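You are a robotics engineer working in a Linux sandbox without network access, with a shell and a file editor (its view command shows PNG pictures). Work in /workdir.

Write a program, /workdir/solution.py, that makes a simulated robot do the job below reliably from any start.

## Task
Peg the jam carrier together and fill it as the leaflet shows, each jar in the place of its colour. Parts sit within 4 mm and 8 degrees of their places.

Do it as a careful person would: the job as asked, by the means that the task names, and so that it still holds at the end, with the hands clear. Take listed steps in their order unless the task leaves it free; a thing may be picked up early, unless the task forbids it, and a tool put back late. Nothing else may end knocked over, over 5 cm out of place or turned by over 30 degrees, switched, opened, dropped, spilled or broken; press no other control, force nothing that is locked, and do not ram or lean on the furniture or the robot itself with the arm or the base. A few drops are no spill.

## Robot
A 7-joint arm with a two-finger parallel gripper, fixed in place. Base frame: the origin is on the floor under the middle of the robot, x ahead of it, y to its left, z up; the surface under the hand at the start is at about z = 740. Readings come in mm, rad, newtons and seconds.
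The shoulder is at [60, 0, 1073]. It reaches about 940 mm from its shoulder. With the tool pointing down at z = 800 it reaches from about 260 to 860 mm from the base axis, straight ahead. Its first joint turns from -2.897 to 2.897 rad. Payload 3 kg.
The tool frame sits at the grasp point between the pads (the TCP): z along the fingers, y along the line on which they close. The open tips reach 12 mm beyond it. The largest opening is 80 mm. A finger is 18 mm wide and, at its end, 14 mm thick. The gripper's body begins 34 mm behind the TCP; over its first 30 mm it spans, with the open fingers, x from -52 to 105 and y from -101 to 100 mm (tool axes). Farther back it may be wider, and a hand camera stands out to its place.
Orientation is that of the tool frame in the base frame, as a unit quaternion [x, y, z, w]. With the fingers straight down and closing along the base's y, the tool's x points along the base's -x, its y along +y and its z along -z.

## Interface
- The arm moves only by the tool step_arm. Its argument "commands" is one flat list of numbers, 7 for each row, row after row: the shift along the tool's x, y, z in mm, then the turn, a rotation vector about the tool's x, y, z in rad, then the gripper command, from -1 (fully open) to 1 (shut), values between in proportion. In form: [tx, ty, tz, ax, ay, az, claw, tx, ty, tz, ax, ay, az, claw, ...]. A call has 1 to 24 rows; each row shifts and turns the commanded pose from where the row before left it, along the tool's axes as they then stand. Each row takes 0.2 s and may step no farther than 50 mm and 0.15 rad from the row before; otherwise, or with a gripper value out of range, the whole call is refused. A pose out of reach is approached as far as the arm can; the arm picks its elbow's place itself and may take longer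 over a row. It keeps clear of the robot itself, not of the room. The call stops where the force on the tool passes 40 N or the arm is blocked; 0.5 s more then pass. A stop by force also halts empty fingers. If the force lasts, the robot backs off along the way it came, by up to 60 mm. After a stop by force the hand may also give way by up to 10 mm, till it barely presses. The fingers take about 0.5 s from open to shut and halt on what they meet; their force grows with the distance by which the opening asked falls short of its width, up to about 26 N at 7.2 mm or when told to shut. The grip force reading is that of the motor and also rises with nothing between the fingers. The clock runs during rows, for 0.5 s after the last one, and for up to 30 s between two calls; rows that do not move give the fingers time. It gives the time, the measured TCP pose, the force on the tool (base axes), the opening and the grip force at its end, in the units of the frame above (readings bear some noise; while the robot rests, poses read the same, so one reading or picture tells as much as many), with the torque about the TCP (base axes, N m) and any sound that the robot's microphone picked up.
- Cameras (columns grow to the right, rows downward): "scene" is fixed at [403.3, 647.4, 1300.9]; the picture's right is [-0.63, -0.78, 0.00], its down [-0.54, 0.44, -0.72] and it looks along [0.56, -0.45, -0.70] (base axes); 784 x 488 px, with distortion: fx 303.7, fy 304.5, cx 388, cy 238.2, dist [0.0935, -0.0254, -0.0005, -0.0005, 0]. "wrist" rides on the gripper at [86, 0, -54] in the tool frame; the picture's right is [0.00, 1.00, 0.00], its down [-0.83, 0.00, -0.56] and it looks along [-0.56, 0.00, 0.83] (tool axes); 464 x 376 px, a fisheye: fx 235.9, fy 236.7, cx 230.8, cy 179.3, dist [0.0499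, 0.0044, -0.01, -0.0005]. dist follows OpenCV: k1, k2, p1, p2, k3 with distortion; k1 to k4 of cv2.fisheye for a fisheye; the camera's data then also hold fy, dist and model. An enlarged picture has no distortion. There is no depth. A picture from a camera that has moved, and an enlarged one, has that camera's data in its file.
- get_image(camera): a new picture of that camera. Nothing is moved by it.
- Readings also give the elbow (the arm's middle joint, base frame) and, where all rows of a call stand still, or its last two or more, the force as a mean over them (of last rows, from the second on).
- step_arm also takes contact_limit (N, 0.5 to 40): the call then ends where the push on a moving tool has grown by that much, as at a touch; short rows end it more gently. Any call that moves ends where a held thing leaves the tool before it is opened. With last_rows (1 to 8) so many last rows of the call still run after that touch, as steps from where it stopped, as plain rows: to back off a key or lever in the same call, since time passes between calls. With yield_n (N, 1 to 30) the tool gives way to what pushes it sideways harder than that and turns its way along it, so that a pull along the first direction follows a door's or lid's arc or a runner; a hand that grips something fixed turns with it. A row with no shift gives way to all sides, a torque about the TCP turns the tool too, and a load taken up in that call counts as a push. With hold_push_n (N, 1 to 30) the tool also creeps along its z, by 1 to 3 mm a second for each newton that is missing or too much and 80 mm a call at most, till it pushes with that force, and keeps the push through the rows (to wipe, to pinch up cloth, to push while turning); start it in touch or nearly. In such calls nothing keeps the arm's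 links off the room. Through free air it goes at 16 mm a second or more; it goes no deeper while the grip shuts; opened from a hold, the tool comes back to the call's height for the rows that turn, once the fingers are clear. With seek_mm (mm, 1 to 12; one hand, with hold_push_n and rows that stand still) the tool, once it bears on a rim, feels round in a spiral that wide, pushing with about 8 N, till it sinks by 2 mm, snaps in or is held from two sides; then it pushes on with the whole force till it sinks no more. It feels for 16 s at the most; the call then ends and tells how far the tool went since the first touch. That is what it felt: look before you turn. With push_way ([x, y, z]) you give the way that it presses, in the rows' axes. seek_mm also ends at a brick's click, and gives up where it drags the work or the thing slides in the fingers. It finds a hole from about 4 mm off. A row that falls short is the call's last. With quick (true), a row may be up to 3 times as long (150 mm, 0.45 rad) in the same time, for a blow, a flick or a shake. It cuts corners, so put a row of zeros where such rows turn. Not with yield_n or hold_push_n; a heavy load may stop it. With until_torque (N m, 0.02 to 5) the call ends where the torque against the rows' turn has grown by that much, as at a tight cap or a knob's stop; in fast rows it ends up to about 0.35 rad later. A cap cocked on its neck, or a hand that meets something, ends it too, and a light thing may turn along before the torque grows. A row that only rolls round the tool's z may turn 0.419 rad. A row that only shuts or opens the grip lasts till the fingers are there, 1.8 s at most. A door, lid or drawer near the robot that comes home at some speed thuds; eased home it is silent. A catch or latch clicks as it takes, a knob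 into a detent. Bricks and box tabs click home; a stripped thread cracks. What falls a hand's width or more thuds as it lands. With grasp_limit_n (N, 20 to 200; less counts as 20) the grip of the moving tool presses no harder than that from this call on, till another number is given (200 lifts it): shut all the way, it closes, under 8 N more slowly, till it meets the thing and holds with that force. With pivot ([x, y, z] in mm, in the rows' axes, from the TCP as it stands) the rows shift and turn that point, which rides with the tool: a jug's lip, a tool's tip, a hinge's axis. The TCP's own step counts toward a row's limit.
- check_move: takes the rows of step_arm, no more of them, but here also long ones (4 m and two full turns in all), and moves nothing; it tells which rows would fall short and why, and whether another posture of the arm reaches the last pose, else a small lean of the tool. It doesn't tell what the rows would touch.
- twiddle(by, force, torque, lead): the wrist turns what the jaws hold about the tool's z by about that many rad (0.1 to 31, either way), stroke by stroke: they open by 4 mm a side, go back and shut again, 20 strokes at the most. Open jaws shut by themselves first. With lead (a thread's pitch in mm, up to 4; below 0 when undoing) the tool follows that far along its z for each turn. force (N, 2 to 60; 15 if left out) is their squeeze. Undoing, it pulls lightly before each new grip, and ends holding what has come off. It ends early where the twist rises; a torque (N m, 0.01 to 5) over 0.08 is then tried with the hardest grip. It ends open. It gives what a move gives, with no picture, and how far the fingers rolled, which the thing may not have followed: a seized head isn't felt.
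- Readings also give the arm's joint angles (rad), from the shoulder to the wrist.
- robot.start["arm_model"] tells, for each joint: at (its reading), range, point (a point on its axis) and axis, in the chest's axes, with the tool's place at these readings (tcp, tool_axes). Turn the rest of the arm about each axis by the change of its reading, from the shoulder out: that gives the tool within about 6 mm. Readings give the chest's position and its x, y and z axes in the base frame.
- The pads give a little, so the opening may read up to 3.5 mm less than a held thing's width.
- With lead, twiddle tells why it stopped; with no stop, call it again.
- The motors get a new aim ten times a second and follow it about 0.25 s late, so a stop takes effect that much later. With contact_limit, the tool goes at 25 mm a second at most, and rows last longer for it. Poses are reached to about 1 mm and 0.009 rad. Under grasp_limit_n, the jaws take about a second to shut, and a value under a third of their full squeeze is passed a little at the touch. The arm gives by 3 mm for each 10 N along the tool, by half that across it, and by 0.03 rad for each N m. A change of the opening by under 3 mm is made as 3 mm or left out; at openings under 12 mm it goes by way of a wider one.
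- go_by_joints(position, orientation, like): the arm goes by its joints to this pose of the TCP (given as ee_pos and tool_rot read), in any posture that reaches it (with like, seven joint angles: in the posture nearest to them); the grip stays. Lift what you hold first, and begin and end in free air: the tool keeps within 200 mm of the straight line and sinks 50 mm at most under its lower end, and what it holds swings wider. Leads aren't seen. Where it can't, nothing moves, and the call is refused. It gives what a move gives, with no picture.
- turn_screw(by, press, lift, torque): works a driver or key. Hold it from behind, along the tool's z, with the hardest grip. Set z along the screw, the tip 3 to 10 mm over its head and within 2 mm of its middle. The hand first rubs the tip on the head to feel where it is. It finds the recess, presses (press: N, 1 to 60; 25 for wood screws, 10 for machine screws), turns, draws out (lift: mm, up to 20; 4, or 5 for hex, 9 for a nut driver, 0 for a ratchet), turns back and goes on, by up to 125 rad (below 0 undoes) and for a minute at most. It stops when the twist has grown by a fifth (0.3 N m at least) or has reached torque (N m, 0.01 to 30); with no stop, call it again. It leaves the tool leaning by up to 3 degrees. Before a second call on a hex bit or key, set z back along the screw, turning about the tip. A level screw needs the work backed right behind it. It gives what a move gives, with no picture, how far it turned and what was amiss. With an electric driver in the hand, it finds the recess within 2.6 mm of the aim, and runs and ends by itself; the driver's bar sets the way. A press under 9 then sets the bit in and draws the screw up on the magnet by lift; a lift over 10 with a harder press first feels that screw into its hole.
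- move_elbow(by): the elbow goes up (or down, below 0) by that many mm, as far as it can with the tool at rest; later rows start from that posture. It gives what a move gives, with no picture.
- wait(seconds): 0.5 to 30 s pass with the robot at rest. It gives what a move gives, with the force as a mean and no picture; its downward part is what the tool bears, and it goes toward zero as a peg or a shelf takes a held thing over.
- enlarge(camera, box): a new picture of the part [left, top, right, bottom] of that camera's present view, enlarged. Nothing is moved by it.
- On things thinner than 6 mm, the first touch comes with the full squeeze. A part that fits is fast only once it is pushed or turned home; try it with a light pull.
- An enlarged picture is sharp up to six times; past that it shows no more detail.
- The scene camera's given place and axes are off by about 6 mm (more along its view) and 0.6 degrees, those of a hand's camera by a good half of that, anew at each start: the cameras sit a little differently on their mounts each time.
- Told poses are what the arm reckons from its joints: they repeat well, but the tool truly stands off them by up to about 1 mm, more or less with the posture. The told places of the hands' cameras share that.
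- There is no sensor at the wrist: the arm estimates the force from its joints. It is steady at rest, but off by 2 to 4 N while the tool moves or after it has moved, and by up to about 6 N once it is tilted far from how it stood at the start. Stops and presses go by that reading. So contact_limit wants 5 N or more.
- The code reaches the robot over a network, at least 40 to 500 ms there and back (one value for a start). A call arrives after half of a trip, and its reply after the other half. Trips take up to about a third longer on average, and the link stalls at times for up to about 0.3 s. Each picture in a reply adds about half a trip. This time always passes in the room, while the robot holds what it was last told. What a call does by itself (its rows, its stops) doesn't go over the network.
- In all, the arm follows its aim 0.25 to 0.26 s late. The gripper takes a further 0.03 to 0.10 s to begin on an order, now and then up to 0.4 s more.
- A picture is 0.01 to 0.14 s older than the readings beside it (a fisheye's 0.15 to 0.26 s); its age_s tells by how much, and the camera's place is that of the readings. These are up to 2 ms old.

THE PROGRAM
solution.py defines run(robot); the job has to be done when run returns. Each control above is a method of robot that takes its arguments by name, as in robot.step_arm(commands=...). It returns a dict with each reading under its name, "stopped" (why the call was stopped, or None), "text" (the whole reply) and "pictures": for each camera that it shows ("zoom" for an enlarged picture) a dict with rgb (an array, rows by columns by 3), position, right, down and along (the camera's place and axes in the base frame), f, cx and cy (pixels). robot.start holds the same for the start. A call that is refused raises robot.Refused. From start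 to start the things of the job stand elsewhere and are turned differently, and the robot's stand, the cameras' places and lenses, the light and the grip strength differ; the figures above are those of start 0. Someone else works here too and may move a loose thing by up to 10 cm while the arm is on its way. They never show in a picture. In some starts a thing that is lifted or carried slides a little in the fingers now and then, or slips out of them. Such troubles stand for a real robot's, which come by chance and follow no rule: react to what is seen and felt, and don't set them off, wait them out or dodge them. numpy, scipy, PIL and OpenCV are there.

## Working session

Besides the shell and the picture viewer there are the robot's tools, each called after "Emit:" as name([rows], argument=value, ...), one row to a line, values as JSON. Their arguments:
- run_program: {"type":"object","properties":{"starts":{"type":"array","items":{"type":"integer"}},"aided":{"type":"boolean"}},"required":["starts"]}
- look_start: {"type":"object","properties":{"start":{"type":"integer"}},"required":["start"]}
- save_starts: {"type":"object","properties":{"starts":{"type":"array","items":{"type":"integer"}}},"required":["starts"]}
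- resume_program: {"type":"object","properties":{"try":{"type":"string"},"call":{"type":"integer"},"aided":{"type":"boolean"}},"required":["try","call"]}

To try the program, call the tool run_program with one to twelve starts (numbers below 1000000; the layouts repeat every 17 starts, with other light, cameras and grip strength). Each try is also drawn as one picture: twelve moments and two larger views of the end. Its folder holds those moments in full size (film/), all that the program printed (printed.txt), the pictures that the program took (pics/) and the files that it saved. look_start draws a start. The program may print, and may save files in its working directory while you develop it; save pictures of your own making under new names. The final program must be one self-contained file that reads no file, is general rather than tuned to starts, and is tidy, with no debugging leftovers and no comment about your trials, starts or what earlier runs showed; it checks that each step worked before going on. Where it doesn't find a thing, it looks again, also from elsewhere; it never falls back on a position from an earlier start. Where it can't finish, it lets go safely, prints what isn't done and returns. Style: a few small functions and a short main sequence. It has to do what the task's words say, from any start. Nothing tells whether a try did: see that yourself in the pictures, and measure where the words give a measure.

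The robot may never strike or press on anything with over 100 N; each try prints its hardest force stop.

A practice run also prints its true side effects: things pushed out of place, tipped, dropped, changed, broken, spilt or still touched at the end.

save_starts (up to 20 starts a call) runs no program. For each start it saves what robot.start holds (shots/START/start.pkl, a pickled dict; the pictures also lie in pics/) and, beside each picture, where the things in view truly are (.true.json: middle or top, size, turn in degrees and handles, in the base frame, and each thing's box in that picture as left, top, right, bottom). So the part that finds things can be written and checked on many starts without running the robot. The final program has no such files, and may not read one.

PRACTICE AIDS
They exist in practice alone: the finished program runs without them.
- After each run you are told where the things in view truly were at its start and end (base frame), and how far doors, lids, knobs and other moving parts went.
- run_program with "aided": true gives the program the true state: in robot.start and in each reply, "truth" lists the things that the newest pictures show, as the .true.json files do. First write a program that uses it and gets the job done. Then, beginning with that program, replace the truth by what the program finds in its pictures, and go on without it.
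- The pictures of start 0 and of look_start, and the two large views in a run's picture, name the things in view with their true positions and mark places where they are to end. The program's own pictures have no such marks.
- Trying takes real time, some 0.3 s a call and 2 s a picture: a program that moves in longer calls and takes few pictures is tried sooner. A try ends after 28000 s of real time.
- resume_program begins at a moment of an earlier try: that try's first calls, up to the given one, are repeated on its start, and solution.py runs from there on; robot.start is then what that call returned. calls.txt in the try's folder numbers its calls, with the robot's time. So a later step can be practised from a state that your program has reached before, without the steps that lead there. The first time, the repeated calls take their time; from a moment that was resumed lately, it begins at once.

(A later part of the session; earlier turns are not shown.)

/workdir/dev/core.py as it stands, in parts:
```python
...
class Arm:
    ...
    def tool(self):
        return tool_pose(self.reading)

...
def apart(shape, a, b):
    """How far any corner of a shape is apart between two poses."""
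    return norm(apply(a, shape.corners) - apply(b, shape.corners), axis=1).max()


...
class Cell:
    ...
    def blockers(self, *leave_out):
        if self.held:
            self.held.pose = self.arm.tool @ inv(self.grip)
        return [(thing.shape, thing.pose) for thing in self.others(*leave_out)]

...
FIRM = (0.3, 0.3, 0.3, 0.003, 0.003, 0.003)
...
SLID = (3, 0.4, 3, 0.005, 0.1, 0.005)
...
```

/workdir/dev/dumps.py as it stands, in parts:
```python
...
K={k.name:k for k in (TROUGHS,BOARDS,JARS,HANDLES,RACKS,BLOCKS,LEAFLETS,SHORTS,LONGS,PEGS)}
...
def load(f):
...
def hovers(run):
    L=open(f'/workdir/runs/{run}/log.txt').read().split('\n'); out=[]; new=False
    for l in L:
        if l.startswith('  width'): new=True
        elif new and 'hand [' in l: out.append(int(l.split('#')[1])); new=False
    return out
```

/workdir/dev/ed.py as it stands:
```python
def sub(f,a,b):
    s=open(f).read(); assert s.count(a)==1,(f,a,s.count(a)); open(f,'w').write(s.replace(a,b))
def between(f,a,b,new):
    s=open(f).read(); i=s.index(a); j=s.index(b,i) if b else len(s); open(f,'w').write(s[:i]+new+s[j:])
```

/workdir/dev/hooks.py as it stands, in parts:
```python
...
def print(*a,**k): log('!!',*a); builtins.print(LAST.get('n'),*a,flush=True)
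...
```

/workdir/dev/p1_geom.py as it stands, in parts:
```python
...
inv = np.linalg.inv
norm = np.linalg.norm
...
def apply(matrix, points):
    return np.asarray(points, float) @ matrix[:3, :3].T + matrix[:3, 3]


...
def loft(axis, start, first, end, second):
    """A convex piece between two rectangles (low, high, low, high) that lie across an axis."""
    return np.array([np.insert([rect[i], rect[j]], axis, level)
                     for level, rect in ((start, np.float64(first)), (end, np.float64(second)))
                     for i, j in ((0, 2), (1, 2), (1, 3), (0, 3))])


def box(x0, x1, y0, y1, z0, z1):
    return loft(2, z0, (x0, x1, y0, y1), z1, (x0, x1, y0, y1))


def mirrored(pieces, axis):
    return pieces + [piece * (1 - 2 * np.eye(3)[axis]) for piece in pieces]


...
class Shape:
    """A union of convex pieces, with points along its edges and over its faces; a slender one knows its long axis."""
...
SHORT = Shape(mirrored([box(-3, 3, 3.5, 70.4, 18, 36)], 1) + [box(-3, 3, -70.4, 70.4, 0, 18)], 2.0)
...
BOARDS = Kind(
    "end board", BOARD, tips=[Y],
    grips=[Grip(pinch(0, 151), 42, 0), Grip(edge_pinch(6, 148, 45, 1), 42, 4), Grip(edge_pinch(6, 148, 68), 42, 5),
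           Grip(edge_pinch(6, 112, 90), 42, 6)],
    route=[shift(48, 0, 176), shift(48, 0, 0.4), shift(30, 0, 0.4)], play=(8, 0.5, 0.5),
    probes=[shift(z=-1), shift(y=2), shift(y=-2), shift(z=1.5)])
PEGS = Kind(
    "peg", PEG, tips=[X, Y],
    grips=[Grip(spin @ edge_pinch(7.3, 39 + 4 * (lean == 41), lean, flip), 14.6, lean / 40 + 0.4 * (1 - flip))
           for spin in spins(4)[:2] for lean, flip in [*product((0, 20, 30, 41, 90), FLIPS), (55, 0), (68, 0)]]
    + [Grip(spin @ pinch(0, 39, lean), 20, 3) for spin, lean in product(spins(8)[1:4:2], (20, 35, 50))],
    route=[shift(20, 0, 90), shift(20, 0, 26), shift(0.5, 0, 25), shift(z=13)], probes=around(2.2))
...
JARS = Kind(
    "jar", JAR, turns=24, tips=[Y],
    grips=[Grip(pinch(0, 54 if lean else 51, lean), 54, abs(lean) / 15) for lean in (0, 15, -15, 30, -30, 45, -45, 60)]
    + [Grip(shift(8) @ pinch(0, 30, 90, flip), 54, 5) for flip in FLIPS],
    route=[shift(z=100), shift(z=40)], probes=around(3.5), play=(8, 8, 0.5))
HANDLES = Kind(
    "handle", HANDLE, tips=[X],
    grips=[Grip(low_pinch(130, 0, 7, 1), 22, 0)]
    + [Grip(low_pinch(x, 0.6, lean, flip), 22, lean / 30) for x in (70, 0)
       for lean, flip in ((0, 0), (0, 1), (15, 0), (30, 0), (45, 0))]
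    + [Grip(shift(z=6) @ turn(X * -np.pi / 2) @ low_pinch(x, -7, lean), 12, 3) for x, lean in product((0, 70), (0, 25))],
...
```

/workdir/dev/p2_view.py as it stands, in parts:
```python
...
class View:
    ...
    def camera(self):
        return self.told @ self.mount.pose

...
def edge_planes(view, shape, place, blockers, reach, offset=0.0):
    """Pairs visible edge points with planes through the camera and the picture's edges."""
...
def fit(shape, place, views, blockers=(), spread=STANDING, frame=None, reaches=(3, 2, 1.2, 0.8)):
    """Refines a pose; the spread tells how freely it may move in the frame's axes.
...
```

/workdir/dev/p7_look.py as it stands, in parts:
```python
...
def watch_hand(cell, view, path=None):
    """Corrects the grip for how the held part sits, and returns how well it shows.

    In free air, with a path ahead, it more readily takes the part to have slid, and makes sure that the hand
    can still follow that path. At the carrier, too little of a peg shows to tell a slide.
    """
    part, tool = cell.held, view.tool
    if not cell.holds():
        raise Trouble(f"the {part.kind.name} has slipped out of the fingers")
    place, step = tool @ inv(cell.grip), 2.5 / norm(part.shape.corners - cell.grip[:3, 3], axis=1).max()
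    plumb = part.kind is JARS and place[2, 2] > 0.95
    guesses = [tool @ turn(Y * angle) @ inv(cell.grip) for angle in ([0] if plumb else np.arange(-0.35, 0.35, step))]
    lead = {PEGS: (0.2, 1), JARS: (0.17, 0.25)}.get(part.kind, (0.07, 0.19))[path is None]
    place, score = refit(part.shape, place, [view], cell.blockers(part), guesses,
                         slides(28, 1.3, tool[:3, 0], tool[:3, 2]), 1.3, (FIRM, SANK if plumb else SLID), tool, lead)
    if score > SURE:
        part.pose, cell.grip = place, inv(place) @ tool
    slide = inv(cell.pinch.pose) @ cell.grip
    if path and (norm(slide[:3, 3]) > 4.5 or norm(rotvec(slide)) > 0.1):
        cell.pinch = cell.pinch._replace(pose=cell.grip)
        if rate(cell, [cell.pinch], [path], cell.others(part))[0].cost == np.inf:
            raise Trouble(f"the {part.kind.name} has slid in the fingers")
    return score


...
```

```bash
cd /workdir/dev; cat p8_main.py hooks.py build.sh drop.py dg.sh
```

```text
# ---------------------------------------------------------------- taking and putting down

def withdraw(cell):
    """Opens the fingers and takes them straight up."""
    arm = cell.arm
    if cell.held:
        cell.held.pose, cell.held = arm.tool @ inv(cell.grip), None
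    cell.trail = []
    arm.jaws(cell.pinch.opening)
    arm.go(shift(z=20) @ arm.aim, pace=6)
    arm.go(shift(z=HOVER - 20) @ arm.aim)


def grasp(cell, thing, grip):
    """Hovers over a thing, makes sure that it is still there, and grips it."""
    arm, cell.pinch, cell.latest = cell.arm, grip, thing
    arm.jaws(grip.opening)
    cell.travel(shift(z=HOVER) @ thing.pose @ grip.pose)
    view = arm.picture(apply(thing.pose, thing.shape.corners), 20)
    place, score = fit(thing.shape, thing.pose, [view], cell.blockers(thing))
    if score < 0.5:
        raise Trouble(f"the {thing.kind.name} is not where it was")
    thing.pose = cell.origin = place
    arm.follow([shift(z=25) @ place @ grip.pose, place @ grip.pose], pace=10, contact_limit=8)
    arrived = norm((place @ grip.pose - arm.tool)[:3, 3]) < 3.5
    if not arrived or not 2 < arm.jaws(0) < grip.width + 8:
        withdraw(cell)
        raise Trouble(f"the fingers missed the {thing.kind.name}")
    cell.held, cell.grip = thing, grip.pose


def pick(cell, thing, plan):
    thing.pose = plan.start
    remember(cell, thing)
    grasp(cell, thing, plan.grip)
    cell.arm.go(shift(z=20) @ cell.arm.aim, pace=6)
    cell.arm.go(shift(z=HOVER - 20) @ cell.arm.aim, pace=15)


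def put_down(cell, place):
    """Stands the held thing on the table; a spot where that fails is shunned next time."""
    arm, thing = cell.arm, cell.held
    cell.shunned.append(place[:3, 3])
    cell.travel(shift(z=HOVER + 20) @ place @ cell.grip)
    watch_hand(cell, arm.picture(), lifting(place))
    arm.follow([shift(z=height) @ place @ cell.grip for height in (HOVER, 5)], pace=10, contact_limit=8)
    if not cell.holds() or arm.tool[2, 3] > (place @ cell.grip)[2, 3] + 30:
        raise Trouble(f"the {thing.kind.name} did not come down")
    arm.follow([shift(z=-0.4) @ place @ cell.grip], pace=2, contact_limit=6)
    withdraw(cell)
    cell.shunned.pop()
    thing.pose = shift(z=-above_table(thing.shape, place[None])[0]) @ place


def topple(cell, handle):
    """Strokes a handle that lies on its edge over onto its face, with the shut fingers."""
    arm, face = cell.arm, on_table(*handle.middle[:2], bearing(handle.pose[:3, 0]))
    face = min((face @ end for end in ENDS), key=lambda end: norm(rotvec(inv(arm.aim) @ end @ DOWN)))
    arm.jaws(0)
    arm.lower(face @ shift(0, -26, 60) @ DOWN)
    arm.go(face @ shift(0, -26, 25) @ DOWN, face @ shift(0, -20, 25) @ DOWN, face @ shift(0, -2, 33) @ DOWN,
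           face @ shift(0, -2, 40) @ DOWN, pace=4, contact_limit=10)
    arm.go(shift(z=HOVER) @ arm.aim)
    handle.pose = face @ shift(y=17)


def movable(cell, waiting=()):
    return [thing for thing in cell.things if thing.kind in LOOSE and thing not in waiting]


def lay_down(cell):
    """Puts the held thing on a free spot: in one of its rests or, failing that, as it hangs from the hand."""
    thing, hanging = cell.held, DOWN @ inv(cell.pinch.pose)
    hanging = shift(z=max(14, -apply(hanging, thing.shape.corners)[:, 2].min())) @ hanging
    plan = plan_aside(cell, thing, [cell.pinch], [Option(0, None, [])], rests=[*thing.kind.rests, hanging])
    if not plan:
        raise Trouble(f"there is no room to put the {thing.kind.name} down")
    put_down(cell, plan.end)


def set_aside(cell, thing, waiting=(), onward=None):
    """Puts a thing on a free spot, or first does so with a thing that is in the way of that."""
    cell.shunned += [other.middle for other in (thing, *waiting) if waiting]
    loose = movable(cell, waiting)
    plan = plan_aside(cell, thing, thing.kind.grips, rate_taking(cell, thing, loose), onward)
    if not plan and (grips := makeshift_grips(thing)):
        plan = plan_aside(cell, thing, grips, rate(cell, grips, [lifting(thing.pose)], cell.others(thing), loose), onward)
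    if not plan:
        raise Trouble(f"I find no way to take the {thing.kind.name}")
    if plan.in_way:
        return set_aside(cell, locate(cell, plan.in_way[0]), (*waiting, thing))
    pick(cell, thing, plan)
    put_down(cell, plan.end)
    if thing.kind is HANDLES and thing.pose[2, 2] < 0.5:
        topple(cell, thing)


def fetch(cell, thing, paths):
    """Picks a thing up in a grip that suits one of the paths, and returns where that path ends."""
    kind = thing.kind
    for _ in range(8):
        locate(cell, thing)
        puts = rate(cell, kind.grips, paths, cell.others(thing), movable(cell))
        plan = cheapest(kind.grips, rate_taking(cell, thing, movable(cell)), puts)
        if min(put.cost for put in puts) == np.inf:
            raise Trouble(f"the hand cannot get to the place of the {kind.name}")
        if plan.cost == np.inf:
            set_aside(cell, thing, onward=puts)
        elif plan.in_way:
            set_aside(cell, locate(cell, plan.in_way[0]), (thing,))
        else:
            pick(cell, thing, plan)
            return plan.end
    raise Trouble(f"I cannot get at the {kind.name}")


# ---------------------------------------------------------------- fitting parts in

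def advance(cell, target):
    """Brings the held part to a pose in the carrier's frame, correcting by sight; returns whether it got there."""
    arm, part = cell.arm, cell.held
    for limit in (10, 16, 24):
        before = cell.carrier.pose
        stopped = arm.follow([before @ target @ cell.grip @ inv(arm.tool) @ arm.aim], pace=5, contact_limit=limit)
        watch(cell)
        if apart(TROUGH, cell.site.pose, cell.carrier.pose) > 50:
            withdraw(cell)
            raise Trouble(f"the carrier gives way to the {part.kind.name}")
        miss = apart(part.shape, part.pose, cell.carrier.pose @ target)
        shoved = norm((cell.carrier.pose - before)[:3, 3]) > 3.5
        if miss < 1.2 + part.shape.radius / 250 or (stopped or shoved) and miss > 6:
            break
    return miss < 2.2 + part.shape.radius / 100


def enter(cell, last, target):
    """One stage of the way in; where the part meets a rim, it feels round for the opening."""
    cell.trail.append(last)
    if advance(cell, target):
        return True
    for probe in cell.held.kind.probes:
        ways = [cell.carrier.pose @ way @ cell.grip for way in (last, last @ probe)]
        cell.arm.follow(ways, pace=5, contact_limit=20)
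        if advance(cell, target @ probe):
            cell.grip = probe @ cell.grip
            return True
    return False


def back_out(cell):
    """Takes the held part back out of the carrier, the way it came; lets go of one that is stuck."""
    while cell.trail:
        if not advance(cell, cell.trail.pop()) and not cell.trail:
            if gaps(cell.held.shape, cell.held.pose[None], [cell.carrier])[0, 0] < 2:
                withdraw(cell)
                raise Trouble(f"the {cell.latest.kind.name} is stuck")


def insert(cell, seat):
    """Takes the held part along its route into a seat; where it sticks, backs out and aims afresh."""
    kind = cell.held.kind
    route = [seat @ way for way in kind.route]
    cell.travel(cell.carrier.pose @ route[0] @ cell.grip)
    for _ in range(2):
        watch(cell, entering(kind, cell.carrier.pose @ seat))
        cell.site.pose = cell.carrier.pose
        cell.arm.lower(cell.carrier.pose @ route[0] @ cell.grip)
        if all(enter(cell, *stage) for stage in zip(route, route[1:])):
            return
        back_out(cell)
    raise Trouble(f"the {kind.name} did not go in")


def off_seat(cell, part, seat):
    return norm(part.middle - apply(cell.carrier.pose @ seat, part.shape.middle))


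def release(cell, seat):
    """Lets go of a part and checks that it stays in its seat; if it has shifted, grips it again and eases it home."""
    part = cell.held
    for _ in range(3):
        withdraw(cell)
        view = watch(cell)
        part.pose, score = refit_seated(part.kind, cell.carrier.pose @ seat, [view], cell.blockers(part))
        if score < SURE:
            part.pose = cell.carrier.pose @ seat
            locate(cell, part)
        if off_seat(cell, part, seat) < 2.8:
            return
        if score < SURE:
            break
        grasp(cell, part, cell.pinch)
        advance(cell, seat)
    raise Trouble(f"the {part.kind.name} does not stay in its place")


# ---------------------------------------------------------------- the job

ATTEMPTS, REPEATS = 12, 4


def make_room(cell):
    """Clears a site on which the arm can work at both ends of the trough, and puts the trough there."""
    cell.site = cell.site or choose_site(cell)
    while in_way := [thing for thing in movable(cell) if not thing.lost and obstructs(cell, thing)]:
        set_aside(cell, locate(cell, max(in_way, key=lambda thing: thing.shape.bounds[1, 2])))
    if apart(TROUGH, cell.carrier.pose, cell.site.pose) > 5:
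        put_down(cell, fetch(cell, cell.carrier, [lifting(cell.site.pose)]))
        cell.site.pose = locate(cell, cell.carrier).pose


def install(cell, kind, colour, seats):
    """One step of the leaflet: fetches a part of a kind, the one last handled or else the handiest, and seats it."""
    carrier, seat = cell.carrier, seats[0]

    def effort(thing):
        takes = rate_taking(cell, thing, movable(cell))
        return 99 * thing.lost + min(20, *(take.cost for take in takes)) + off_seat(cell, thing, seat) / 100

    if carrier.lost:
        locate(cell, carrier)
    if not (parts := [thing for thing in cell.all(kind) if thing.colour == colour]):
        for jar in cell.all(kind):
            locate(cell, jar)
        raise Trouble(f"I find no other {colour} jar")
    part = cell.latest if cell.latest in parts else min(parts, key=effort)
    cell.site.pose = start = carrier.pose
    if off_seat(cell, part, seat) > 45 or off_seat(cell, locate(cell, part), seat) > 3:
        seat = inv(start) @ fetch(cell, part, [entering(kind, start @ seat) for seat in seats])
        insert(cell, seat)
        release(cell, seat)
    cell.things.remove(part)
    cell.seated.append((kind, seat))
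    carrier.shape = joined([(carrier.shape, pose()), (kind.shape, seat)])


def recover(cell):
    """After a mishap: puts down what the hand holds, or finds what has slipped out of it."""
    arm, thing = cell.arm, cell.held
    if thing and arm.jaws(0) <= 2:
        fall = (arm.tool @ inv(cell.grip) - cell.origin)[:2, 3]
        thing.pose, thing.lost, cell.held, cell.trail = shift(*fall) @ cell.origin, True, None, []
        arm.follow([shift(z=HOVER) @ arm.aim], pace=5, contact_limit=15)
        refind(cell, thing)
    elif thing:
        back_out(cell)
        lay_down(cell)


def review(cell):
    """Looks again at the carrier and at the loose things near the hand, in case one is not where it was."""
    near = [thing for thing in movable(cell) if norm((thing.middle - cell.arm.tool[:3, 3])[:2]) < 300]
    for thing in [cell.carrier] + [thing for thing in near if not thing.lost]:
        with suppress(Trouble):
            locate(cell, thing)


def persist(cell, step, *arguments):
    """Does a step, and tries it again after a mishap, unless the same one keeps coming."""
    cell.shunned, troubles = [], []
    while True:
        try:
            recover(cell)
            if len(troubles) % 3 == 2:
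                review(cell)
            return step(cell, *arguments)
        except Trouble as trouble:
            troubles.append(str(trouble))
            if len(troubles) == ATTEMPTS or troubles.count(str(trouble)) == REPEATS:
                raise
            print(f"{trouble}; trying again")


def inspect(cell):
    """A last look from both ends and from the front; returns the names of parts that are not in their seats."""
    carrier = cell.carrier
    views = look_around(cell, carrier.middle, 380, bearing(carrier.pose[:3, 0]) + rad([180, 0, 90]), (30, 20, 10),
                        apply(carrier.pose, carrier.shape.corners))
    if not views:
        raise Trouble("I cannot see the finished carrier")
    confirm(cell, carrier, views)
    parts, amiss = [(kind.shape, carrier.pose @ seat) for kind, seat in cell.seated], []
    for k, (kind, seat) in enumerate(cell.seated):
        place, score = refit_seated(kind, carrier.pose @ seat, views, [(TROUGH, carrier.pose)] + parts[:k] + parts[k + 1:])
        if score < LIKELY or off_seat(cell, Thing(kind, place), seat) > 4:
            amiss.append(kind.name)
    return amiss


def let_go(cell):
    """Puts a held thing down, on a free spot or else on what is under it, and lifts the hand clear."""
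    arm = cell.arm
    with suppress(Trouble):
        if cell.holds():
            recover(cell)
    if cell.holds():
        height = above_table(cell.held.shape, (arm.aim @ inv(cell.grip))[None])[0]
        arm.follow([shift(z=-height) @ arm.aim], pace=5, contact_limit=6)
        arm.jaws(cell.pinch.opening)
    arm.follow([shift(z=max(0, TABLE + 300 - arm.aim[2, 3])) @ arm.aim], contact_limit=15)


def run(robot):
    cell = Cell(robot)
    try:
        survey(cell)
        persist(cell, make_room)
        for step in STEPS:
            persist(cell, install, *step)
        amiss = inspect(cell)
        print("Not seen in its place: " + ", ".join(amiss) if amiss else "The carrier is pegged together and filled.")
    except Trouble as trouble:
        left = [f"{colour} {kind.name}".strip() for kind, colour, _ in STEPS[len(cell.seated):]]
        print(f"{trouble}. Not done: {', '.join(left) or 'the last check'}.")
    let_go(cell)

# ---- DEV ONLY: logging
G=globals(); T0=time.time(); CELL=[None]; NC=[0]; KINDS={k.name:k for k in (TROUGHS,BOARDS,JARS,HANDLES,RACKS,BLOCKS,LEAFLETS,SHORTS,LONGS,PEGS)}
LAST={}
import builtins
def log(*a): builtins.print(*a,file=open('log.txt','a'))
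def print(*a,**k): log('!!',*a); builtins.print(LAST.get('n'),*a,flush=True)
def f1(a): return '['+' '.join('%.1f'%x for x in a)+']'
def hook(name,before=None,after=None):
    f=G[name]
    def g(*a,**k):
        s=before(*a,**k) if before else None
        r=f(*a,**k)
        if after: after(s,r,*a,**k)
        return r
    G[name]=g
def _fit(s,r,shape,place,views,*a,**k): LAST['v']=views[0]; LAST['fit']=r[1]
hook('fit',None,_fit)
def _refit(s,r,*a,**k): LAST['s']=r[1]; LAST['p']=r[0]
hook('refit',None,_refit)
def _confirm(s,r,cell,thing,views,*a):
    if len(views)==1: log('  look',thing.kind.name,thing.colour,f1(rel(s,LAST['p'])),'%.2f'%LAST['s'],'#%d'%draw(views[0],[(thing.shape,LAST['p'])],'look'))
hook('confirm',lambda c,t,*a:t.pose,_confirm)
hook('pick',lambda c,t,p:log('PICK',t.kind.name,t.colour,'grip',[*(g is p.grip for g in t.kind.grips),True].index(True),'cost %.1f'%p.cost,'at',f1(t.middle[:2]),'call',NC[0]))
def _grasped(s,r,cell,t,g): log('  hover %.2f'%LAST['fit'],f1(rel(s,t.pose)[[0,1,5]]),'#%d'%draw(LAST['v'],[(t.shape,t.pose)],'hover'),'\n  width %.1f'%cell.arm.width)
hook('grasp',lambda c,t,g:t.pose,_grasped)
hook('review',lambda c:log('REVIEW'))
hook('put_down',lambda c,p:log(' PUT at',f1(p[:2,3])))
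def _wh2(cell,v,free=None):
    dump(cell,v); r=_WH(cell,v,free)
    LAST['hand']='hand %s %.2f'%(f1(rel(cell.grip,cell.pinch.pose)),LAST['s'])
    if sys._getframe(1).f_code.co_name!='watch': log('  ',LAST['hand'],'#%d'%draw(v,[(cell.held.shape,LAST['p'])],'hand'))
    return r
def dump(cell,v,**extra):
    pickle.dump(dict(**extra,view={k:x for k,x in v.__dict__.items() if k not in('tones','hand')},width=cell.arm.width,grip=cell.grip,pinch=cell.pinch and cell.pinch.pose,
        things=[(t.kind.name,t.pose,t.colour,t.lost) for t in cell.things],held=cell.things.index(cell.held) if cell.held else None,seated=list(LAST.get('seated',[])),truth=LAST.get('truth')),open('v%03d.pkl'%_n[0],'wb'))
_WH=watch_hand; watch_hand=_wh2
_W=watch
def watch(cell,*a):
    old=cell.carrier.pose; LAST['hand']=''
    try: v=_W(cell,*a)
    except Trouble: log('  carrier %.2f'%LAST['s'],'#%d'%draw(LAST['v'],[(cell.carrier.shape,old)],'bad')); raise
    h=cell.held; r=cell.arm.reading
    log('  ',LAST['hand'],'car',f1(rel(old,cell.carrier.pose)[[0,1,5]]),'%.2f'%LAST['s'],'at',f1(rel(cell.carrier.pose@LAST['seat'],h.pose)) if h else '','F',f1(r['wrist_force']),'#%d'%draw(v,[(cell.carrier.shape,cell.carrier.pose)]+([(h.shape,h.pose)] if h else []),'watch'))
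    if LAST.get('truth'): log('      ',truth_line(cell))
    return v
hook('insert',lambda c,seat,*a:LAST.update(seat=seat))
hook('back_out',lambda c:log('  BACK',len(c.trail)))
def _rs(s,r,kind,home,views,bl):
    if len(views)==1: log('  seated',f1(rel(home,r[0])[:3]),'%.2f'%r[1],'#%d'%draw(views[0],[(kind.shape,r[0])],'seated'))
    else: LAST.setdefault('insp',[]).append('%s(%.2f)'%(f1(rel(home,r[0])[:3]),r[1])); LAST['V']=views
hook('refit_seated',None,_rs)
def _lp(s,r,c,t,ch):
    v=ch.views[0]; n=draw(v,[(t.shape,p) for p in r[:3]],'likely')
    if v.changes is not None:
        cv2.imwrite('chg_%03d.jpg'%n,np.hstack([v.rgb[...,::-1],np.uint8(np.dstack([v.changes*255]*3))]))
        pickle.dump(dict(new=v.rgb,old=[o.rgb for o in c.before.views]),open('chg_%03d.pkl'%n,'wb'))
    log('  likely','chg' if v.changes is not None else len(ch.views),*[f1(apply(p,t.shape.middle)-TABLE*Z)+'u%.1f'%p[2,2] for p in r[:4]],'#%d'%n)
hook('likely_places',None,_lp)
def _settle(s,r,shape,g,views,bl): LAST['ex']=max(LAST.get('ex') or (r,views),(r,views),key=lambda e:e[0][1])
hook('settle',None,_settle)
def _ex(s,r,c,t,places):
    if LAST.get('ex'): (p,sc),views=LAST['ex']; log('  examine %.2f'%sc,f1(apply(p,t.shape.middle)),'u%.2f'%p[2,2],'#%d'%draw(views[0],[(t.shape,p)],'examine'),len(views),'call',NC[0])
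hook('examine',lambda *a:LAST.update(ex=None),_ex)
hook('refind',lambda c,t:log('REFIND',t.kind.name),lambda s,r,c,t:log('  found',f1(t.middle),'u%.2f'%t.pose[2,2]))
hook('choose_site',None,lambda s,r,c:log('site',f1(rel(c.carrier.pose,r.pose))))
hook('survey',None,lambda s,r,c:log('survey',c.sweeps,[t.kind.name[:3]+t.colour[:1]+'?'*t.lost for t in c.things[7:]],'mount',f1(rel(pose(),c.arm.mount.pose))))
_F=Arm.follow
def _follow(self,*a,**k):
    r=_F(self,*a,**k)
    if r: log('  stop:',r[:90],f1(self.reading['wrist_force']),'call',NC[0])
    return r
Arm.follow=_follow
def save(cell,tag):
    a=cell.arm; cur={k:v for k,v in a.__dict__.items() if k not in('robot','kinematics','reading','lens')}; cur['mount']=a.mount.pose
    pickle.dump(dict(arm=cur,things=[(t.kind.name,t.pose,t.colour,t.lost) for t in cell.things],site=cell.site.pose if cell.site else None,
        rest={k:v for k,v in cell.__dict__.items() if k in('facing','sweeps','outline')},seated=list(LAST.get('seated',[])),call=NC[0],n=tag,
        clock=a.reading['clock'],start=LAST['start0']),open(f'state{tag}.pkl','wb'))
def find_state(start):
    import glob
    best=None
    for f in sorted(glob.glob('/workdir/runs/*/state*.pkl')):
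        d=pickle.load(open(f,'rb')); e=norm(d['arm']['aim'][:3,3]-start['ee_pos'])+abs(d.get('clock',start['clock']+.5)-start['clock'])
        if e<3 and (best is None or e<=best[0]+1e-6): best=(e,f,d)
    _,f,d=best; log('RESUME',f)
    d.setdefault('n',int(f.split('state')[-1][:-4]))
    if 'start' not in d: d['start']=pickle.load(open('/workdir/shots/%s/start.pkl'%f.split('_start')[1].split('/')[0].split('_')[0],'rb'))
    return d
def _survey(cell):
    d=LAST.get('resume')
    if not d: return _S(cell)
    a=cell.arm; a.reading=LAST['now']
    for k,v in d['arm'].items():
        if k=='mount': a.mount.pose=v
        else: setattr(a,k,v)
    for n,p,c,l in d['things']:
        t=Thing(KINDS[n],p); t.colour,t.lost=c,l; cell.things.append(t)
    cell.carrier=cell.things[0]; cell.__dict__.update(d['rest'])
    if d['site'] is not None: cell.site=Thing(TROUGHS,d['site'],FINISHED)
    LAST['seated']=list(d['seated'])
    for n,seat in d['seated']: restore(cell,KINDS[n],seat)
def restore(cell,kind,seat): cell.seated.append((kind,seat)); cell.carrier.shape=joined([(cell.carrier.shape,pose()),(kind.shape,seat)])
_S=survey; survey=_survey
_P=persist
def persist(cell,step,*a):
    n=LAST['n']=LAST.get('n',-1)+1
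    if LAST.get('resume') and n<LAST['resume']['n']: return
    if n>=LAST.get('stop',99): raise SystemExit
    save(cell,n); log('== STEP',n,a[0].name if a and isinstance(a[0],Kind) else step.__name__,'call',NC[0],'real %d'%(time.time()-T0),'clock %d'%cell.arm.reading['clock'])
    r=_P(cell,step,*a)
    if a and isinstance(a[0],Kind): LAST.setdefault('seated',[]).append((a[0].name,cell.seated[-1][1]))
    return r
def truth_line(cell):
    T=LAST.get('truth') or []; tr=[t for t in T if t['name']=='carrier trough']
    if not tr: return ''
    P=on_table(*tr[0]['centre'][:2],rad(tr[0]['yaw'])); C=cell.carrier.pose
    if P[:3,0]@C[:3,0]<0: P=P@ENDS[1]
    out='TRUE car '+f1(rel(C,P)[[0,1,5]])+' t%d'%tr[0]['tilt']; P=pose(P[:3,3],C[:3,:3])
    for t in T:
        q=apply(inv(P),t['centre'])
        if t is not tr[0] and abs(q[0])<170 and abs(q[1])<70 and ('jar' not in t['name']):
            out+=' %s%s y%d t%d'%(t['name'][:3],f1(q),(t['yaw']-np.degrees(bearing(C[:3,0]))+45)%90-45,t['tilt']) if not(t['name'].endswith('divider') or t['name']=='peg' and q[2]<60) or LAST['n']<16 else ''
    return out
hook('inspect',None,lambda s,r,c:log('INSPECT',*LAST['insp'],'#',[draw(v,[],'end') for v in LAST['V']]))
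class Counting:
    def __init__(s,r):
        s.r=r; s.start=r.start; s.Refused=r.Refused
        if r.start['clock']>0:
            d=LAST['resume']=find_state(r.start); LAST['now']=r.start; s.start=d['start']; s.start['pictures']['wrist']['rgb']=np.zeros((376,464,3),np.uint8); s.start['pictures']['scene']['rgb']=np.zeros((488,784,3),np.uint8); NC[0]=d['call']
        LAST['start0']=dict(s.start,pictures={k:dict(v,rgb=None) for k,v in s.start['pictures'].items()})
    def __getattr__(s,n):
        f=getattr(s.r,n)
        def g(**k):
            if time.time()-T0>LAST.get('cap',6000): print('TIME CAP'); raise SystemExit
            r=f(**k); NC[0]+=1
            if n=='enlarge' and k['camera']=='wrist': LAST['truth']=r.get('truth')
            return r
        return g
_RUN=run
def run(robot):
    try: _RUN(Counting(robot))
    except SystemExit: pass
    except Exception as e: traceback.print_exc(file=open('trace.txt','w')); print('EXC',repr(e)[:150],[f.name for f in traceback.extract_tb(e.__traceback__)][-7:])
    print('END real %d'%(time.time()-T0),'calls',NC[0])
cd /workdir/dev; cat p[1-8]_*.py > clean.py; cat clean.py dbg.py > core.py; cat core.py hooks.py $1 > ../solution.py
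# ---- DEV ONLY: deliberate drops, to test the recovery
ODDS={'peg':.9,'jar':.3,'end board':0,'short divider':0,'long divider':0,'handle':0,'trough':0}
LAST['stop']=7; LAST['cap']=3300
def _let_fall(cell,poses,pace):
    arm=cell.arm; real=arm.robot; claw=1-(cell.pinch.width+6)/40
    class R:
        def step_arm(s,commands,**k):
            c=list(commands); n=len(c)//7
            for i in range(max(0,n-3),n): c[7*i+6]=claw
            return real.step_arm(commands=c,**k)
    arm.robot=R()
    try: arm.follow(poses,pace=pace)
    finally: arm.robot=real
    arm.jaws(0); raise Trouble('DEV DROP')
_PICK=pick
def pick(cell,thing,plan):
    r=LAST.setdefault('rng',np.random.default_rng(int(abs(cell.carrier.pose[0,3])*1000)))
    if getattr(thing,'fell',0) or r.random()>ODDS[thing.kind.name]: return _PICK(cell,thing,plan)
    thing.fell=1; arm=cell.arm
    if r.random()<.75:
        h=r.uniform(30,150); log('DROP',thing.kind.name,'lift %d'%h,'at',f1(thing.middle[:2]),'call',NC[0])
        thing.pose=plan.start; remember(cell,thing); grasp(cell,thing,plan.grip); _let_fall(cell,[shift(z=h)@arm.aim],12)
    _PICK(cell,thing,plan); LAST['fall']=(cell,r.uniform(40,120))
_SW=Arm.swing
def _swing(self,goal,joints):
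    if not LAST.get('fall'): return _SW(self,goal,joints)
    cell,far=LAST.pop('fall'); T=self.kinematics.forward(np.linspace(self.joints,joints,40))[0]
    k=min(20,int(np.argmax(np.r_[norm(T[:,:3,3]-T[0,:3,3],axis=1)>far,True])))
    log('DROP',cell.held.kind.name,'swing %d'%far,'height %d'%above_table(cell.held.shape,(self.tool@inv(cell.grip))[None])[0],'call',NC[0])
    _let_fall(cell,[T[k]],35)
Arm.swing=_swing
_P2=persist
def persist(cell,step,*a):
    try: return _P2(cell,step,*a)
    except Trouble as t:
        print('GAVE UP:',t); let_go(cell); cell.held=None; cell.trail=[]
        if cell.latest in cell.things and cell.latest is not cell.carrier: cell.latest.kind=Kind('junk',cell.latest.shape)
        KINDS['junk']=cell.latest.kind
REPEATS=2
#!/bin/sh
# digest: dg.sh RUN START [width]
grep -E "^(!!|DROP|PUSH|REVIEW|== STEP|  found| PUT|PICK)" /workdir/runs/$1_start$2/log.txt | sed -e 's/; trying again//' -e 's/ cost [0-9.]*//' -e 's/\.[0-9]\([] ]\)/\1/g' -e 's/the arm stopped: stopped in row [0-9]*: //' -e 's/; the commanded pose is now the measured one//' | uniq | awk '/^== STEP/{printf "\n%s %s: ",$3,$4;next}{printf "%s | ",$0}' | cut -c1-${3:-700} | grep -E "${4:-.}"
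```

```bash
cd /workdir/dev; cat t40.py; echo ------; cat t34.py; echo -----; cat t13.py; echo; cat dumps.py; cat env.sh; nproc
```

```text
from dumps import *
from t38 import shares
D=[]
for run in ['028_start17','028_start18','028_start19','028_start21','028_start23','028_start24','028_start25','028_start26']:
    for f in sorted(glob.glob(f'/workdir/runs/{run}/v*.pkl')):
        d=pickle.load(open(f,'rb'))
        if d['held'] is not None and d['things'][d['held']][0]=='short divider': D.append(load(f))
np.set_printoptions(precision=2)
for h in (3.5,3.9,4.3,4.7):
  for L in (70.4,):
    sh=Shape(mirrored([box(-3, 3, h, L, 18, 36)], 1) + [box(-3, 3, -L, L, 0, 18)], 2.0); R=[]
    for d in D:
        bl=d.blockers(d.held); p0=d.view.tool@inv(d.pinch); p,s=fit(sh,p0,[d.view],bl,SLID,d.view.tool); f=fit(sh,p0,[d.view],bl,FIRM,d.view.tool)[1]
        m=apply(p,sh.middle); t=min(d.truth,key=lambda t:norm(t['centre']-m)); R.append((f,s,*((t['centre']-m)@d.view.tool[:3,:3]),*((t['centre']-apply(p0,sh.middle))@d.view.tool[:3,:3])))
    print(h,L,np.median(R,0),np.std(R,0))
ims=[cv2.resize(d.view.rgb[130:330,170:290,::-1],None,fx=3,fy=3,interpolation=cv2.INTER_CUBIC) for d in D[::12]]
cv2.imwrite('/tmp/a.jpg',np.hstack(ims[:5]))
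------
# in-hand tracker on dumps: list jumps
from dumps import *
for run in sys.argv[1:]:
    H=set(hovers(run)); n=0; t0=time.time()
    for f in sorted(glob.glob(f'/workdir/runs/{run}/v*.pkl'))[:150]:
        try: d=load(f)
        except KeyError: break
        if not d.held or d.width<2: continue
        k=int(f[-7:-4]); c=SimpleNamespace(held=d.held,grip=d.grip,pinch=Grip(d.grip,d.width,0),holds=lambda:True,blockers=d.blockers,others=lambda *a:[])
        core.rate=lambda *a:[Option(0,None,[])]
        old=d.view.tool@inv(d.grip); s=watch_hand(c,d.view,[1] if k in H else None); n+=1
        new=d.view.tool@inv(c.grip)
        if apart(d.held.shape,old,new)>2.5:
            m0,m1=apply(old,d.held.shape.middle),apply(new,d.held.shape.middle)
            t=min(d.truth,key=lambda t:norm(t['centre']-m1)) if d.truth else None
            print(run[4:],k,d.held.kind.name[:5],'H' if k in H else '-','%.2f>%.2f'%(fit(d.held.shape,old,[d.view],d.blockers(d.held),FIRM,d.view.tool)[1],s),'z%d'%(old[2,3]-TABLE),'moved %.1f'%apart(d.held.shape,old,new),'err %.1f->%.1f'%(norm(t['centre']-m0),norm(t['centre']-m1)) if t and norm(t['centre']-m1)<30 else '',flush=True)
    print(run,n,'%.0fs'%(time.time()-t0),flush=True)
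-----
import core,resource
from data import *
def go(i):
    d=dataset(i); T=truth_things(d); cell=Cell(Fake(i)); K={k.name:k for k in (TROUGHS,BOARDS,JARS,HANDLES,RACKS,BLOCKS,LEAFLETS,SHORTS,LONGS)}
    cell.arm.mount.pose=d['mount'].pose; V=d['survey']; t0=time.time()
    for v in V+d["cal"]: v.mount=cell.arm.mount
    core.sweep=lambda c:(setattr(c,'sweeps',c.sweeps+1),V if c.sweeps==1 else [])[1]; core.calibrate_camera=lambda c:(setattr(c.carrier,"pose",calibrate(c.arm.mount,TROUGH,c.carrier.pose,d["cal"])),[setattr(v,"mount",c.arm.mount) for v in d["cal"]],d["cal"])[2]
    survey(cell)
    err=lambda t:min([norm((t.pose-u.pose)[:2,3]) for u in T if u.kind is t.kind]+[999])
    print(i,[f'{t.kind.name[:3]}{t.colour[:1]}{err(t):.0f}' if not t.lost else 'LOST' for t in cell.things if t.kind not in (BLOCKS,LEAFLETS)],len(cell.all(BLOCKS)),round(time.time()-t0),len(cell.outline),resource.getrusage(0).ru_maxrss//1000)
    pickle.dump(([(t.kind.name,t.pose,t.colour,t.lost) for t in cell.things],cell.outline),open(f'/workdir/dev/surv{i}.pkl','wb'))
for i in map(int,sys.argv[1:]):
    try: go(i)
    except Trouble as t: print(i,t)

import core,glob,re
from core import *
K={k.name:k for k in (TROUGHS,BOARDS,JARS,HANDLES,RACKS,BLOCKS,LEAFLETS,SHORTS,LONGS,PEGS)}
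_shapes={}
def load(f):
    d=pickle.load(open(f,'rb')); v=View.__new__(View); v.__dict__.update(d['view']); v.tones=np.sqrt(v.rgb.astype(np.float32)*255); v.hand=[(PALM,v.tool)]+hand_parts(v.tool,d['width'])[1:]
    T=[]
    for n,p,c,l in d['things']:
        t=Thing(K[n],p); t.colour,t.lost=c,l; T.append(t)
    key=(f.split('/')[-2],len(d['seated']))
    if key not in _shapes: _shapes[key]=joined([(TROUGH,pose())]+[(K[n].shape,s) for n,s in d['seated']])
    T[0].shape=_shapes[key]
    held=T[d['held']] if d['held'] is not None else None
    return SimpleNamespace(view=v,things=T,held=held,grip=d['grip'],pinch=d['pinch'],truth=d['truth'],width=d['width'],
        blockers=lambda *o:[(t.shape,t.pose) for t in T if t not in o and not t.lost])
def true_offset(d):
    if not d.truth: return None
    mid=apply(d.view.tool@inv(d.pinch),d.held.shape.middle)
    t=min(d.truth,key=lambda t:norm(t['centre']-mid)); e=(t['centre']-mid)@d.view.tool[:3,:3]
    nom=np.degrees(np.arccos(np.clip((d.view.tool@inv(d.pinch))[2,2],-1,1)))
    return (e,t['tilt'],nom) if norm(e)<40 else None
def hovers(run):
    L=open(f'/workdir/runs/{run}/log.txt').read().split('\n'); out=[]; new=False
    for l in L:
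        if l.startswith('  width'): new=True
        elif new and 'hand [' in l: out.append(int(l.split('#')[1])); new=False
    return out
cd /workdir/dev; export OMP_NUM_THREADS=1 OPENBLAS_NUM_THREADS=1 PYTHONPATH=$PYTHONPATH:/workdir/dev
2
```

```bash
cd /workdir/dev; . ./env.sh; sh build.sh; (python3 t13.py 0 1 2 3 4 5 6 7 8 > /tmp/t13a.txt 2>&1 &) ; cat > t41.py <<'E'
from dumps import *
D=[]
for run in ['028_start17','028_start18','028_start19','028_start21','028_start23','028_start24','028_start25','028_start26']:
    for f in sorted(glob.glob(f'/workdir/runs/{run}/v*.pkl')):
        d=pickle.load(open(f,'rb'))
        if d['held'] is not None and d['things'][d['held']][0]=='short divider': D.append(load(f))
np.set_printoptions(precision=2,suppress=True)
print(len(D))
def short(c,w,h=3.5): return Shape(mirrored([box(-3,3,h,70.4,18,36-c),loft(2,36-c,(-3,3,h,70.4),36,(-3,3,h+w,70.4))],1)+[box(-3,3,-70.4,70.4,0,18)],2.0)
for name,sh in [('now',SHORT),('c2w1',short(2,1)),('c3w1.5',short(3,1.5)),('c1.5w1.5',short(1.5,1.5)),('c4w1.5',short(4,1.5))]:
    R=[]
    for d in D[::2]:
        bl=d.blockers(d.held); p0=d.view.tool@inv(d.pinch); p,s=fit(sh,p0,[d.view],bl,SLID,d.view.tool); f=fit(sh,p0,[d.view],bl,FIRM,d.view.tool)[1]
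        m=apply(p,sh.middle); t=min(d.truth,key=lambda t:norm(t['centre']-m)); R.append((f,s,apart(sh,p,p0),*((t['centre']-m)@d.view.tool[:3,:3]),*((t['centre']-apply(p0,sh.middle))@d.view.tool[:3,:3])))
    print(name,np.median(R,0),np.std(R,0),flush=True)
E
python3 t41.py
```

```text
87
now [ 0.82  0.95  1.72 -0.55  0.02  0.97 -0.18  0.06  0.17] [0.1  0.07 0.74 0.69 0.69 0.75 0.77 0.48 0.44]
c2w1 [ 0.9   0.94  1.96 -0.29  0.02  1.33 -0.18  0.06  0.17] [0.18 0.06 0.74 0.72 0.69 0.66 0.77 0.48 0.44]
c3w1.5 [ 0.63  0.88  2.71  0.03  0.02  1.62 -0.18  0.06  0.17] [0.14 0.05 0.95 0.87 0.69 0.68 0.77 0.48 0.44]
c1.5w1.5 [ 0.81  0.94  1.83 -0.14  0.03  1.12 -0.18  0.06  0.17] [0.18 0.06 0.76 0.72 0.69 0.73 0.77 0.48 0.44]
c4w1.5 [ 0.62  0.78  3.28 -0.13  0.02  1.64 -0.18  0.06  0.17] [0.11 0.09 1.13 1.47 0.69 0.96 0.77 0.48 0.44]
```

```bash
cd /workdir/dev; . ./env.sh; cat > t42.py <<'E'
from dumps import *
from collections import defaultdict
name=sys.argv[1]; sh=K[name].shape
D=[]
for run in ['028_start17','028_start18','028_start19','028_start21','028_start23','028_start24','028_start25','028_start26']:
    H=set(hovers(run))
    for f in sorted(glob.glob(f'/workdir/runs/{run}/v*.pkl')):
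        d=pickle.load(open(f,'rb'))
        if d['held'] is not None and d['things'][d['held']][0]==name and int(f[-7:-4]) in H: D.append(load(f))
np.set_printoptions(precision=2,suppress=True)
G=defaultdict(list)
for d in D:
    p0=d.view.tool@inv(d.pinch); bl=d.blockers(d.held)
    pts,pl,ms,w=edge_planes(d.view,sh,p0,bl,1.5)
    loc=apply(inv(p0),pts); n=pl@p0[:3,:3]; eye=apply(inv(p0),d.view.camera[:3,3])
    idx=KDTree(sh.points).query(loc)[1]; tg=sh.tangents[idx]
    for l,t,nn,m,ww in zip(loc,tg,n,ms,w):
        a=abs(t).argmax(); key=list(np.round(l,1)); key[a]='*'+('+' if l[a]>0 and a!=2 else '')
        s=np.sign(nn[abs(nn).argmax()])
        G[(tuple(np.sign(np.round(eye/30)).astype(int)),*key)].append((*(nn*s),-m*s,ww))
print(len(D))
for k in sorted(G,key=str):
    g=np.array(G[k])
    if len(g)>10: print([str(x) for x in k[1:]],[int(x) for x in k[0]],len(g),'n',np.median(g[:,:3],0),'off %.2f sd %.2f w %.2f'%(np.median(g[:,3]),g[:,3].std(),g[:,4].mean()))
E
python3 t42.py 'short divider'; python3 t42.py 'long divider'; cat /tmp/t13a.txt
```

```text
17
['*', '-3.5', '36.0'] [0, -1, 1] 22 n [-0.    0.83  0.55] off -0.24 sd 0.58 w 0.85
['*', '3.5', '36.0'] [0, -1, 1] 25 n [-0.    0.77  0.64] off -0.21 sd 0.59 w 0.93
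['*', '70.4', '36.0'] [0, -1, 1] 23 n [0.   0.41 0.91] off -0.22 sd 0.73 w 0.81
['*+', '-3.5', '36.0'] [0, -1, 1] 29 n [0.   0.83 0.55] off -0.20 sd 0.53 w 0.93
['*+', '3.5', '36.0'] [0, -1, 1] 26 n [-0.    0.77  0.64] off -0.15 sd 0.73 w 0.98
['*+', '70.4', '36.0'] [0, -1, 1] 28 n [0.   0.4  0.91] off 0.10 sd 0.77 w 0.91
['-3.0', '*', '0.0'] [0, -1, 1] 41 n [1.   0.01 0.  ] off -0.71 sd 0.60 w 0.73
['-3.0', '*', '36.0'] [0, -1, 1] 229 n [ 1.    0.   -0.06] off -0.13 sd 0.46 w 0.76
['-3.0', '*+', '0.0'] [0, -1, 1] 47 n [1.   0.   0.01] off -0.67 sd 0.55 w 0.79
['-3.0', '*+', '36.0'] [0, -1, 1] 325 n [ 1.    0.   -0.05] off -0.16 sd 0.48 w 0.92
['-3.0', '-3.5', '*'] [0, -1, 1] 39 n [ 1.    0.01 -0.01] off -0.75 sd 0.30 w 0.88
['-3.0', '3.5', '*'] [0, -1, 1] 102 n [ 1.    0.06 -0.  ] off -0.34 sd 0.54 w 0.91
['-3.0', '70.4', '*'] [0, -1, 1] 30 n [ 1.    0.   -0.01] off -0.68 sd 0.38 w 0.91
['3.0', '*', '36.0'] [0, -1, 1] 229 n [1.   0.   0.08] off -0.02 sd 0.50 w 0.78
['3.0', '*+', '36.0'] [0, -1, 1] 349 n [ 1.   -0.    0.08] off 0.06 sd 0.49 w 0.93
['3.0', '3.5', '*'] [0, -1, 1] 91 n [ 1.   -0.09 -0.  ] off -0.10 sd 0.52 w 0.89
8
['-3.0', '*', '0.0'] [0, -1, 1] 50 n [1.   0.   0.01] off -0.69 sd 0.63 w 0.64
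['-3.0', '*', '36.0'] [0, -1, 1] 133 n [ 1.    0.   -0.05] off -0.09 sd 0.37 w 0.83
['-3.0', '*+', '0.0'] [0, -1, 1] 40 n [ 1.    0.   -0.01] off -1.00 sd 0.31 w 0.97
['-3.0', '*+', '36.0'] [0, -1, 1] 156 n [ 1.    0.   -0.05] off -0.08 sd 0.33 w 0.90
['-3.0', '-31.5', '*'] [0, -1, 1] 18 n [ 1.   -0.02 -0.01] off -0.62 sd 0.61 w 0.56
['-3.0', '-38.5', '*'] [0, -1, 1] 18 n [ 1.   -0.03 -0.  ] off -0.39 sd 0.75 w 0.50
['-3.0', '101.0', '*'] [0, -1, 1] 28 n [ 1.  0. -0.] off -0.33 sd 0.26 w 0.76
['-3.0', '31.5', '*'] [0, -1, 1] 11 n [ 1.    0.01 -0.01] off -1.10 sd 0.12 w 1.00
['3.0', '*', '36.0'] [0, -1, 1] 133 n [ 1.   -0.    0.07] off 0.07 sd 0.41 w 0.92
['3.0', '*+', '36.0'] [0, -1, 1] 158 n [ 1.   -0.    0.08] off 0.10 sd 0.36 w 0.90
```

```bash
cd /workdir/dev; . ./env.sh; cat > /tmp/e.py <<'E'
from ed import *
sub('p7_look.py','''    lead = {PEGS: (0.2, 1), JARS: (0.17, 0.25)}.get(part.kind, (0.07, 0.19))[path is None]''','''    lead = {PEGS: (0.2, 1), BOARDS: (0.07, 0.19), HANDLES: (0.07, 0.19)}.get(part.kind, (0.17, 0.25))[path is None]''')
E
python3 /tmp/e.py; sh build.sh; sleep 240; cat /tmp/t13a.txt; ps aux | grep t13 | head -3
```

```text
agent    10638  0.0  0.0   4320  2668 ?        S    14:55   0:00 grep t13
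```

```bash
cd /workdir/dev; cat /tmp/t13a.txt; ps aux | grep t13 | head -3; grep -n "lead = " p7_look.py ../solution.py
```

```text
0 ['tro0', 'rac1', 'end1', 'end1', 'sho2', 'sho1', 'lon1', 'jarr2', 'jarp148', 'jaro211', 'jarp348', 'jarr0', 'jaro0', 'han1', 'peg2', 'peg2', 'peg4', 'peg1', 'peg1', 'peg1'] 1 31 7 600
1 ['tro1', 'rac2', 'end1', 'end1', 'sho1', 'sho2', 'lon1', 'jaro100', 'jaro0', 'jarp245', 'jarp90', 'jarr1', 'jarr1', 'han1', 'peg2', 'peg2', 'peg2', 'peg2', 'peg2', 'peg2'] 1 35 6 600
2 ['tro2', 'rac1', 'end1', 'end0', 'sho1', 'sho1', 'lon1', 'jarp252', 'jarp160', 'jaro1', 'jaro120', 'jarr0', 'jarr2', 'han1', 'peg1', 'peg1', 'peg0', 'peg2', 'peg1', 'LOST'] 1 39 7 600
3 ['tro2', 'rac1', 'end2', 'end1', 'sho2', 'sho2', 'lon2', 'jarp109', 'jaro2', 'jarr1', 'jaro149', 'jarp197', 'jarr3', 'han2', 'peg2', 'peg2', 'peg2', 'peg2', 'peg2', 'peg1'] 1 32 8 600
4 ['tro1', 'rac2', 'end2', 'end2', 'sho1', 'sho2', 'lon2', 'jarp222', 'jaro126', 'jarp123', 'jarr2', 'jaro2', 'jarr2', 'han1', 'peg2', 'peg1', 'peg1', 'peg4', 'peg1', 'peg1'] 1 34 9 600
5 ['tro1', 'rac0', 'end1', 'end1', 'sho1', 'sho1', 'lon1', 'jarp168', 'jarr2', 'jaro2', 'jarp129', 'jaro124', 'jarr1', 'han1', 'peg1', 'peg1', 'peg2', 'peg2', 'peg2', 'peg2'] 1 37 8 600
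6 ['tro1', 'rac2', 'end2', 'end2', 'sho2', 'sho2', 'lon2', 'jaro256', 'jarr1', 'jarp153', 'jaro1', 'jarp165', 'jarr1', 'han1', 'peg3', 'peg2', 'peg2', 'peg1', 'peg2', 'peg4'] 1 36 9 601
7 ['tro0', 'rac2', 'end1', 'end1', 'sho2', 'sho2', 'lon1', 'jaro1', 'jarp173', 'jarr1', 'jaro125', 'jarp294', 'jarr1', 'han2', 'peg2', 'peg2', 'peg1', 'peg1', 'peg2', 'peg5'] 1 33 6 601
8 ['tro1', 'rac1', 'end1', 'end1', 'sho1', 'sho1', 'lon1', 'jarp138', 'jaro239', 'jarp200', 'jaro0', 'jarr1', 'jarr1', 'han1', 'peg1', 'peg2', 'peg1', 'peg2', 'peg1', 'peg2'] 1 32 9 601
agent    10658  0.0  0.0   4320  2624 ?        S    15:03   0:00 grep t13
p7_look.py:316:    lead = {PEGS: (0.2, 1), BOARDS: (0.07, 0.19), HANDLES: (0.07, 0.19)}.get(part.kind, (0.17, 0.25))[path is None]
../solution.py:1423:    lead = {PEGS: (0.2, 1), BOARDS: (0.07, 0.19), HANDLES: (0.07, 0.19)}.get(part.kind, (0.17, 0.25))[path is None]
```

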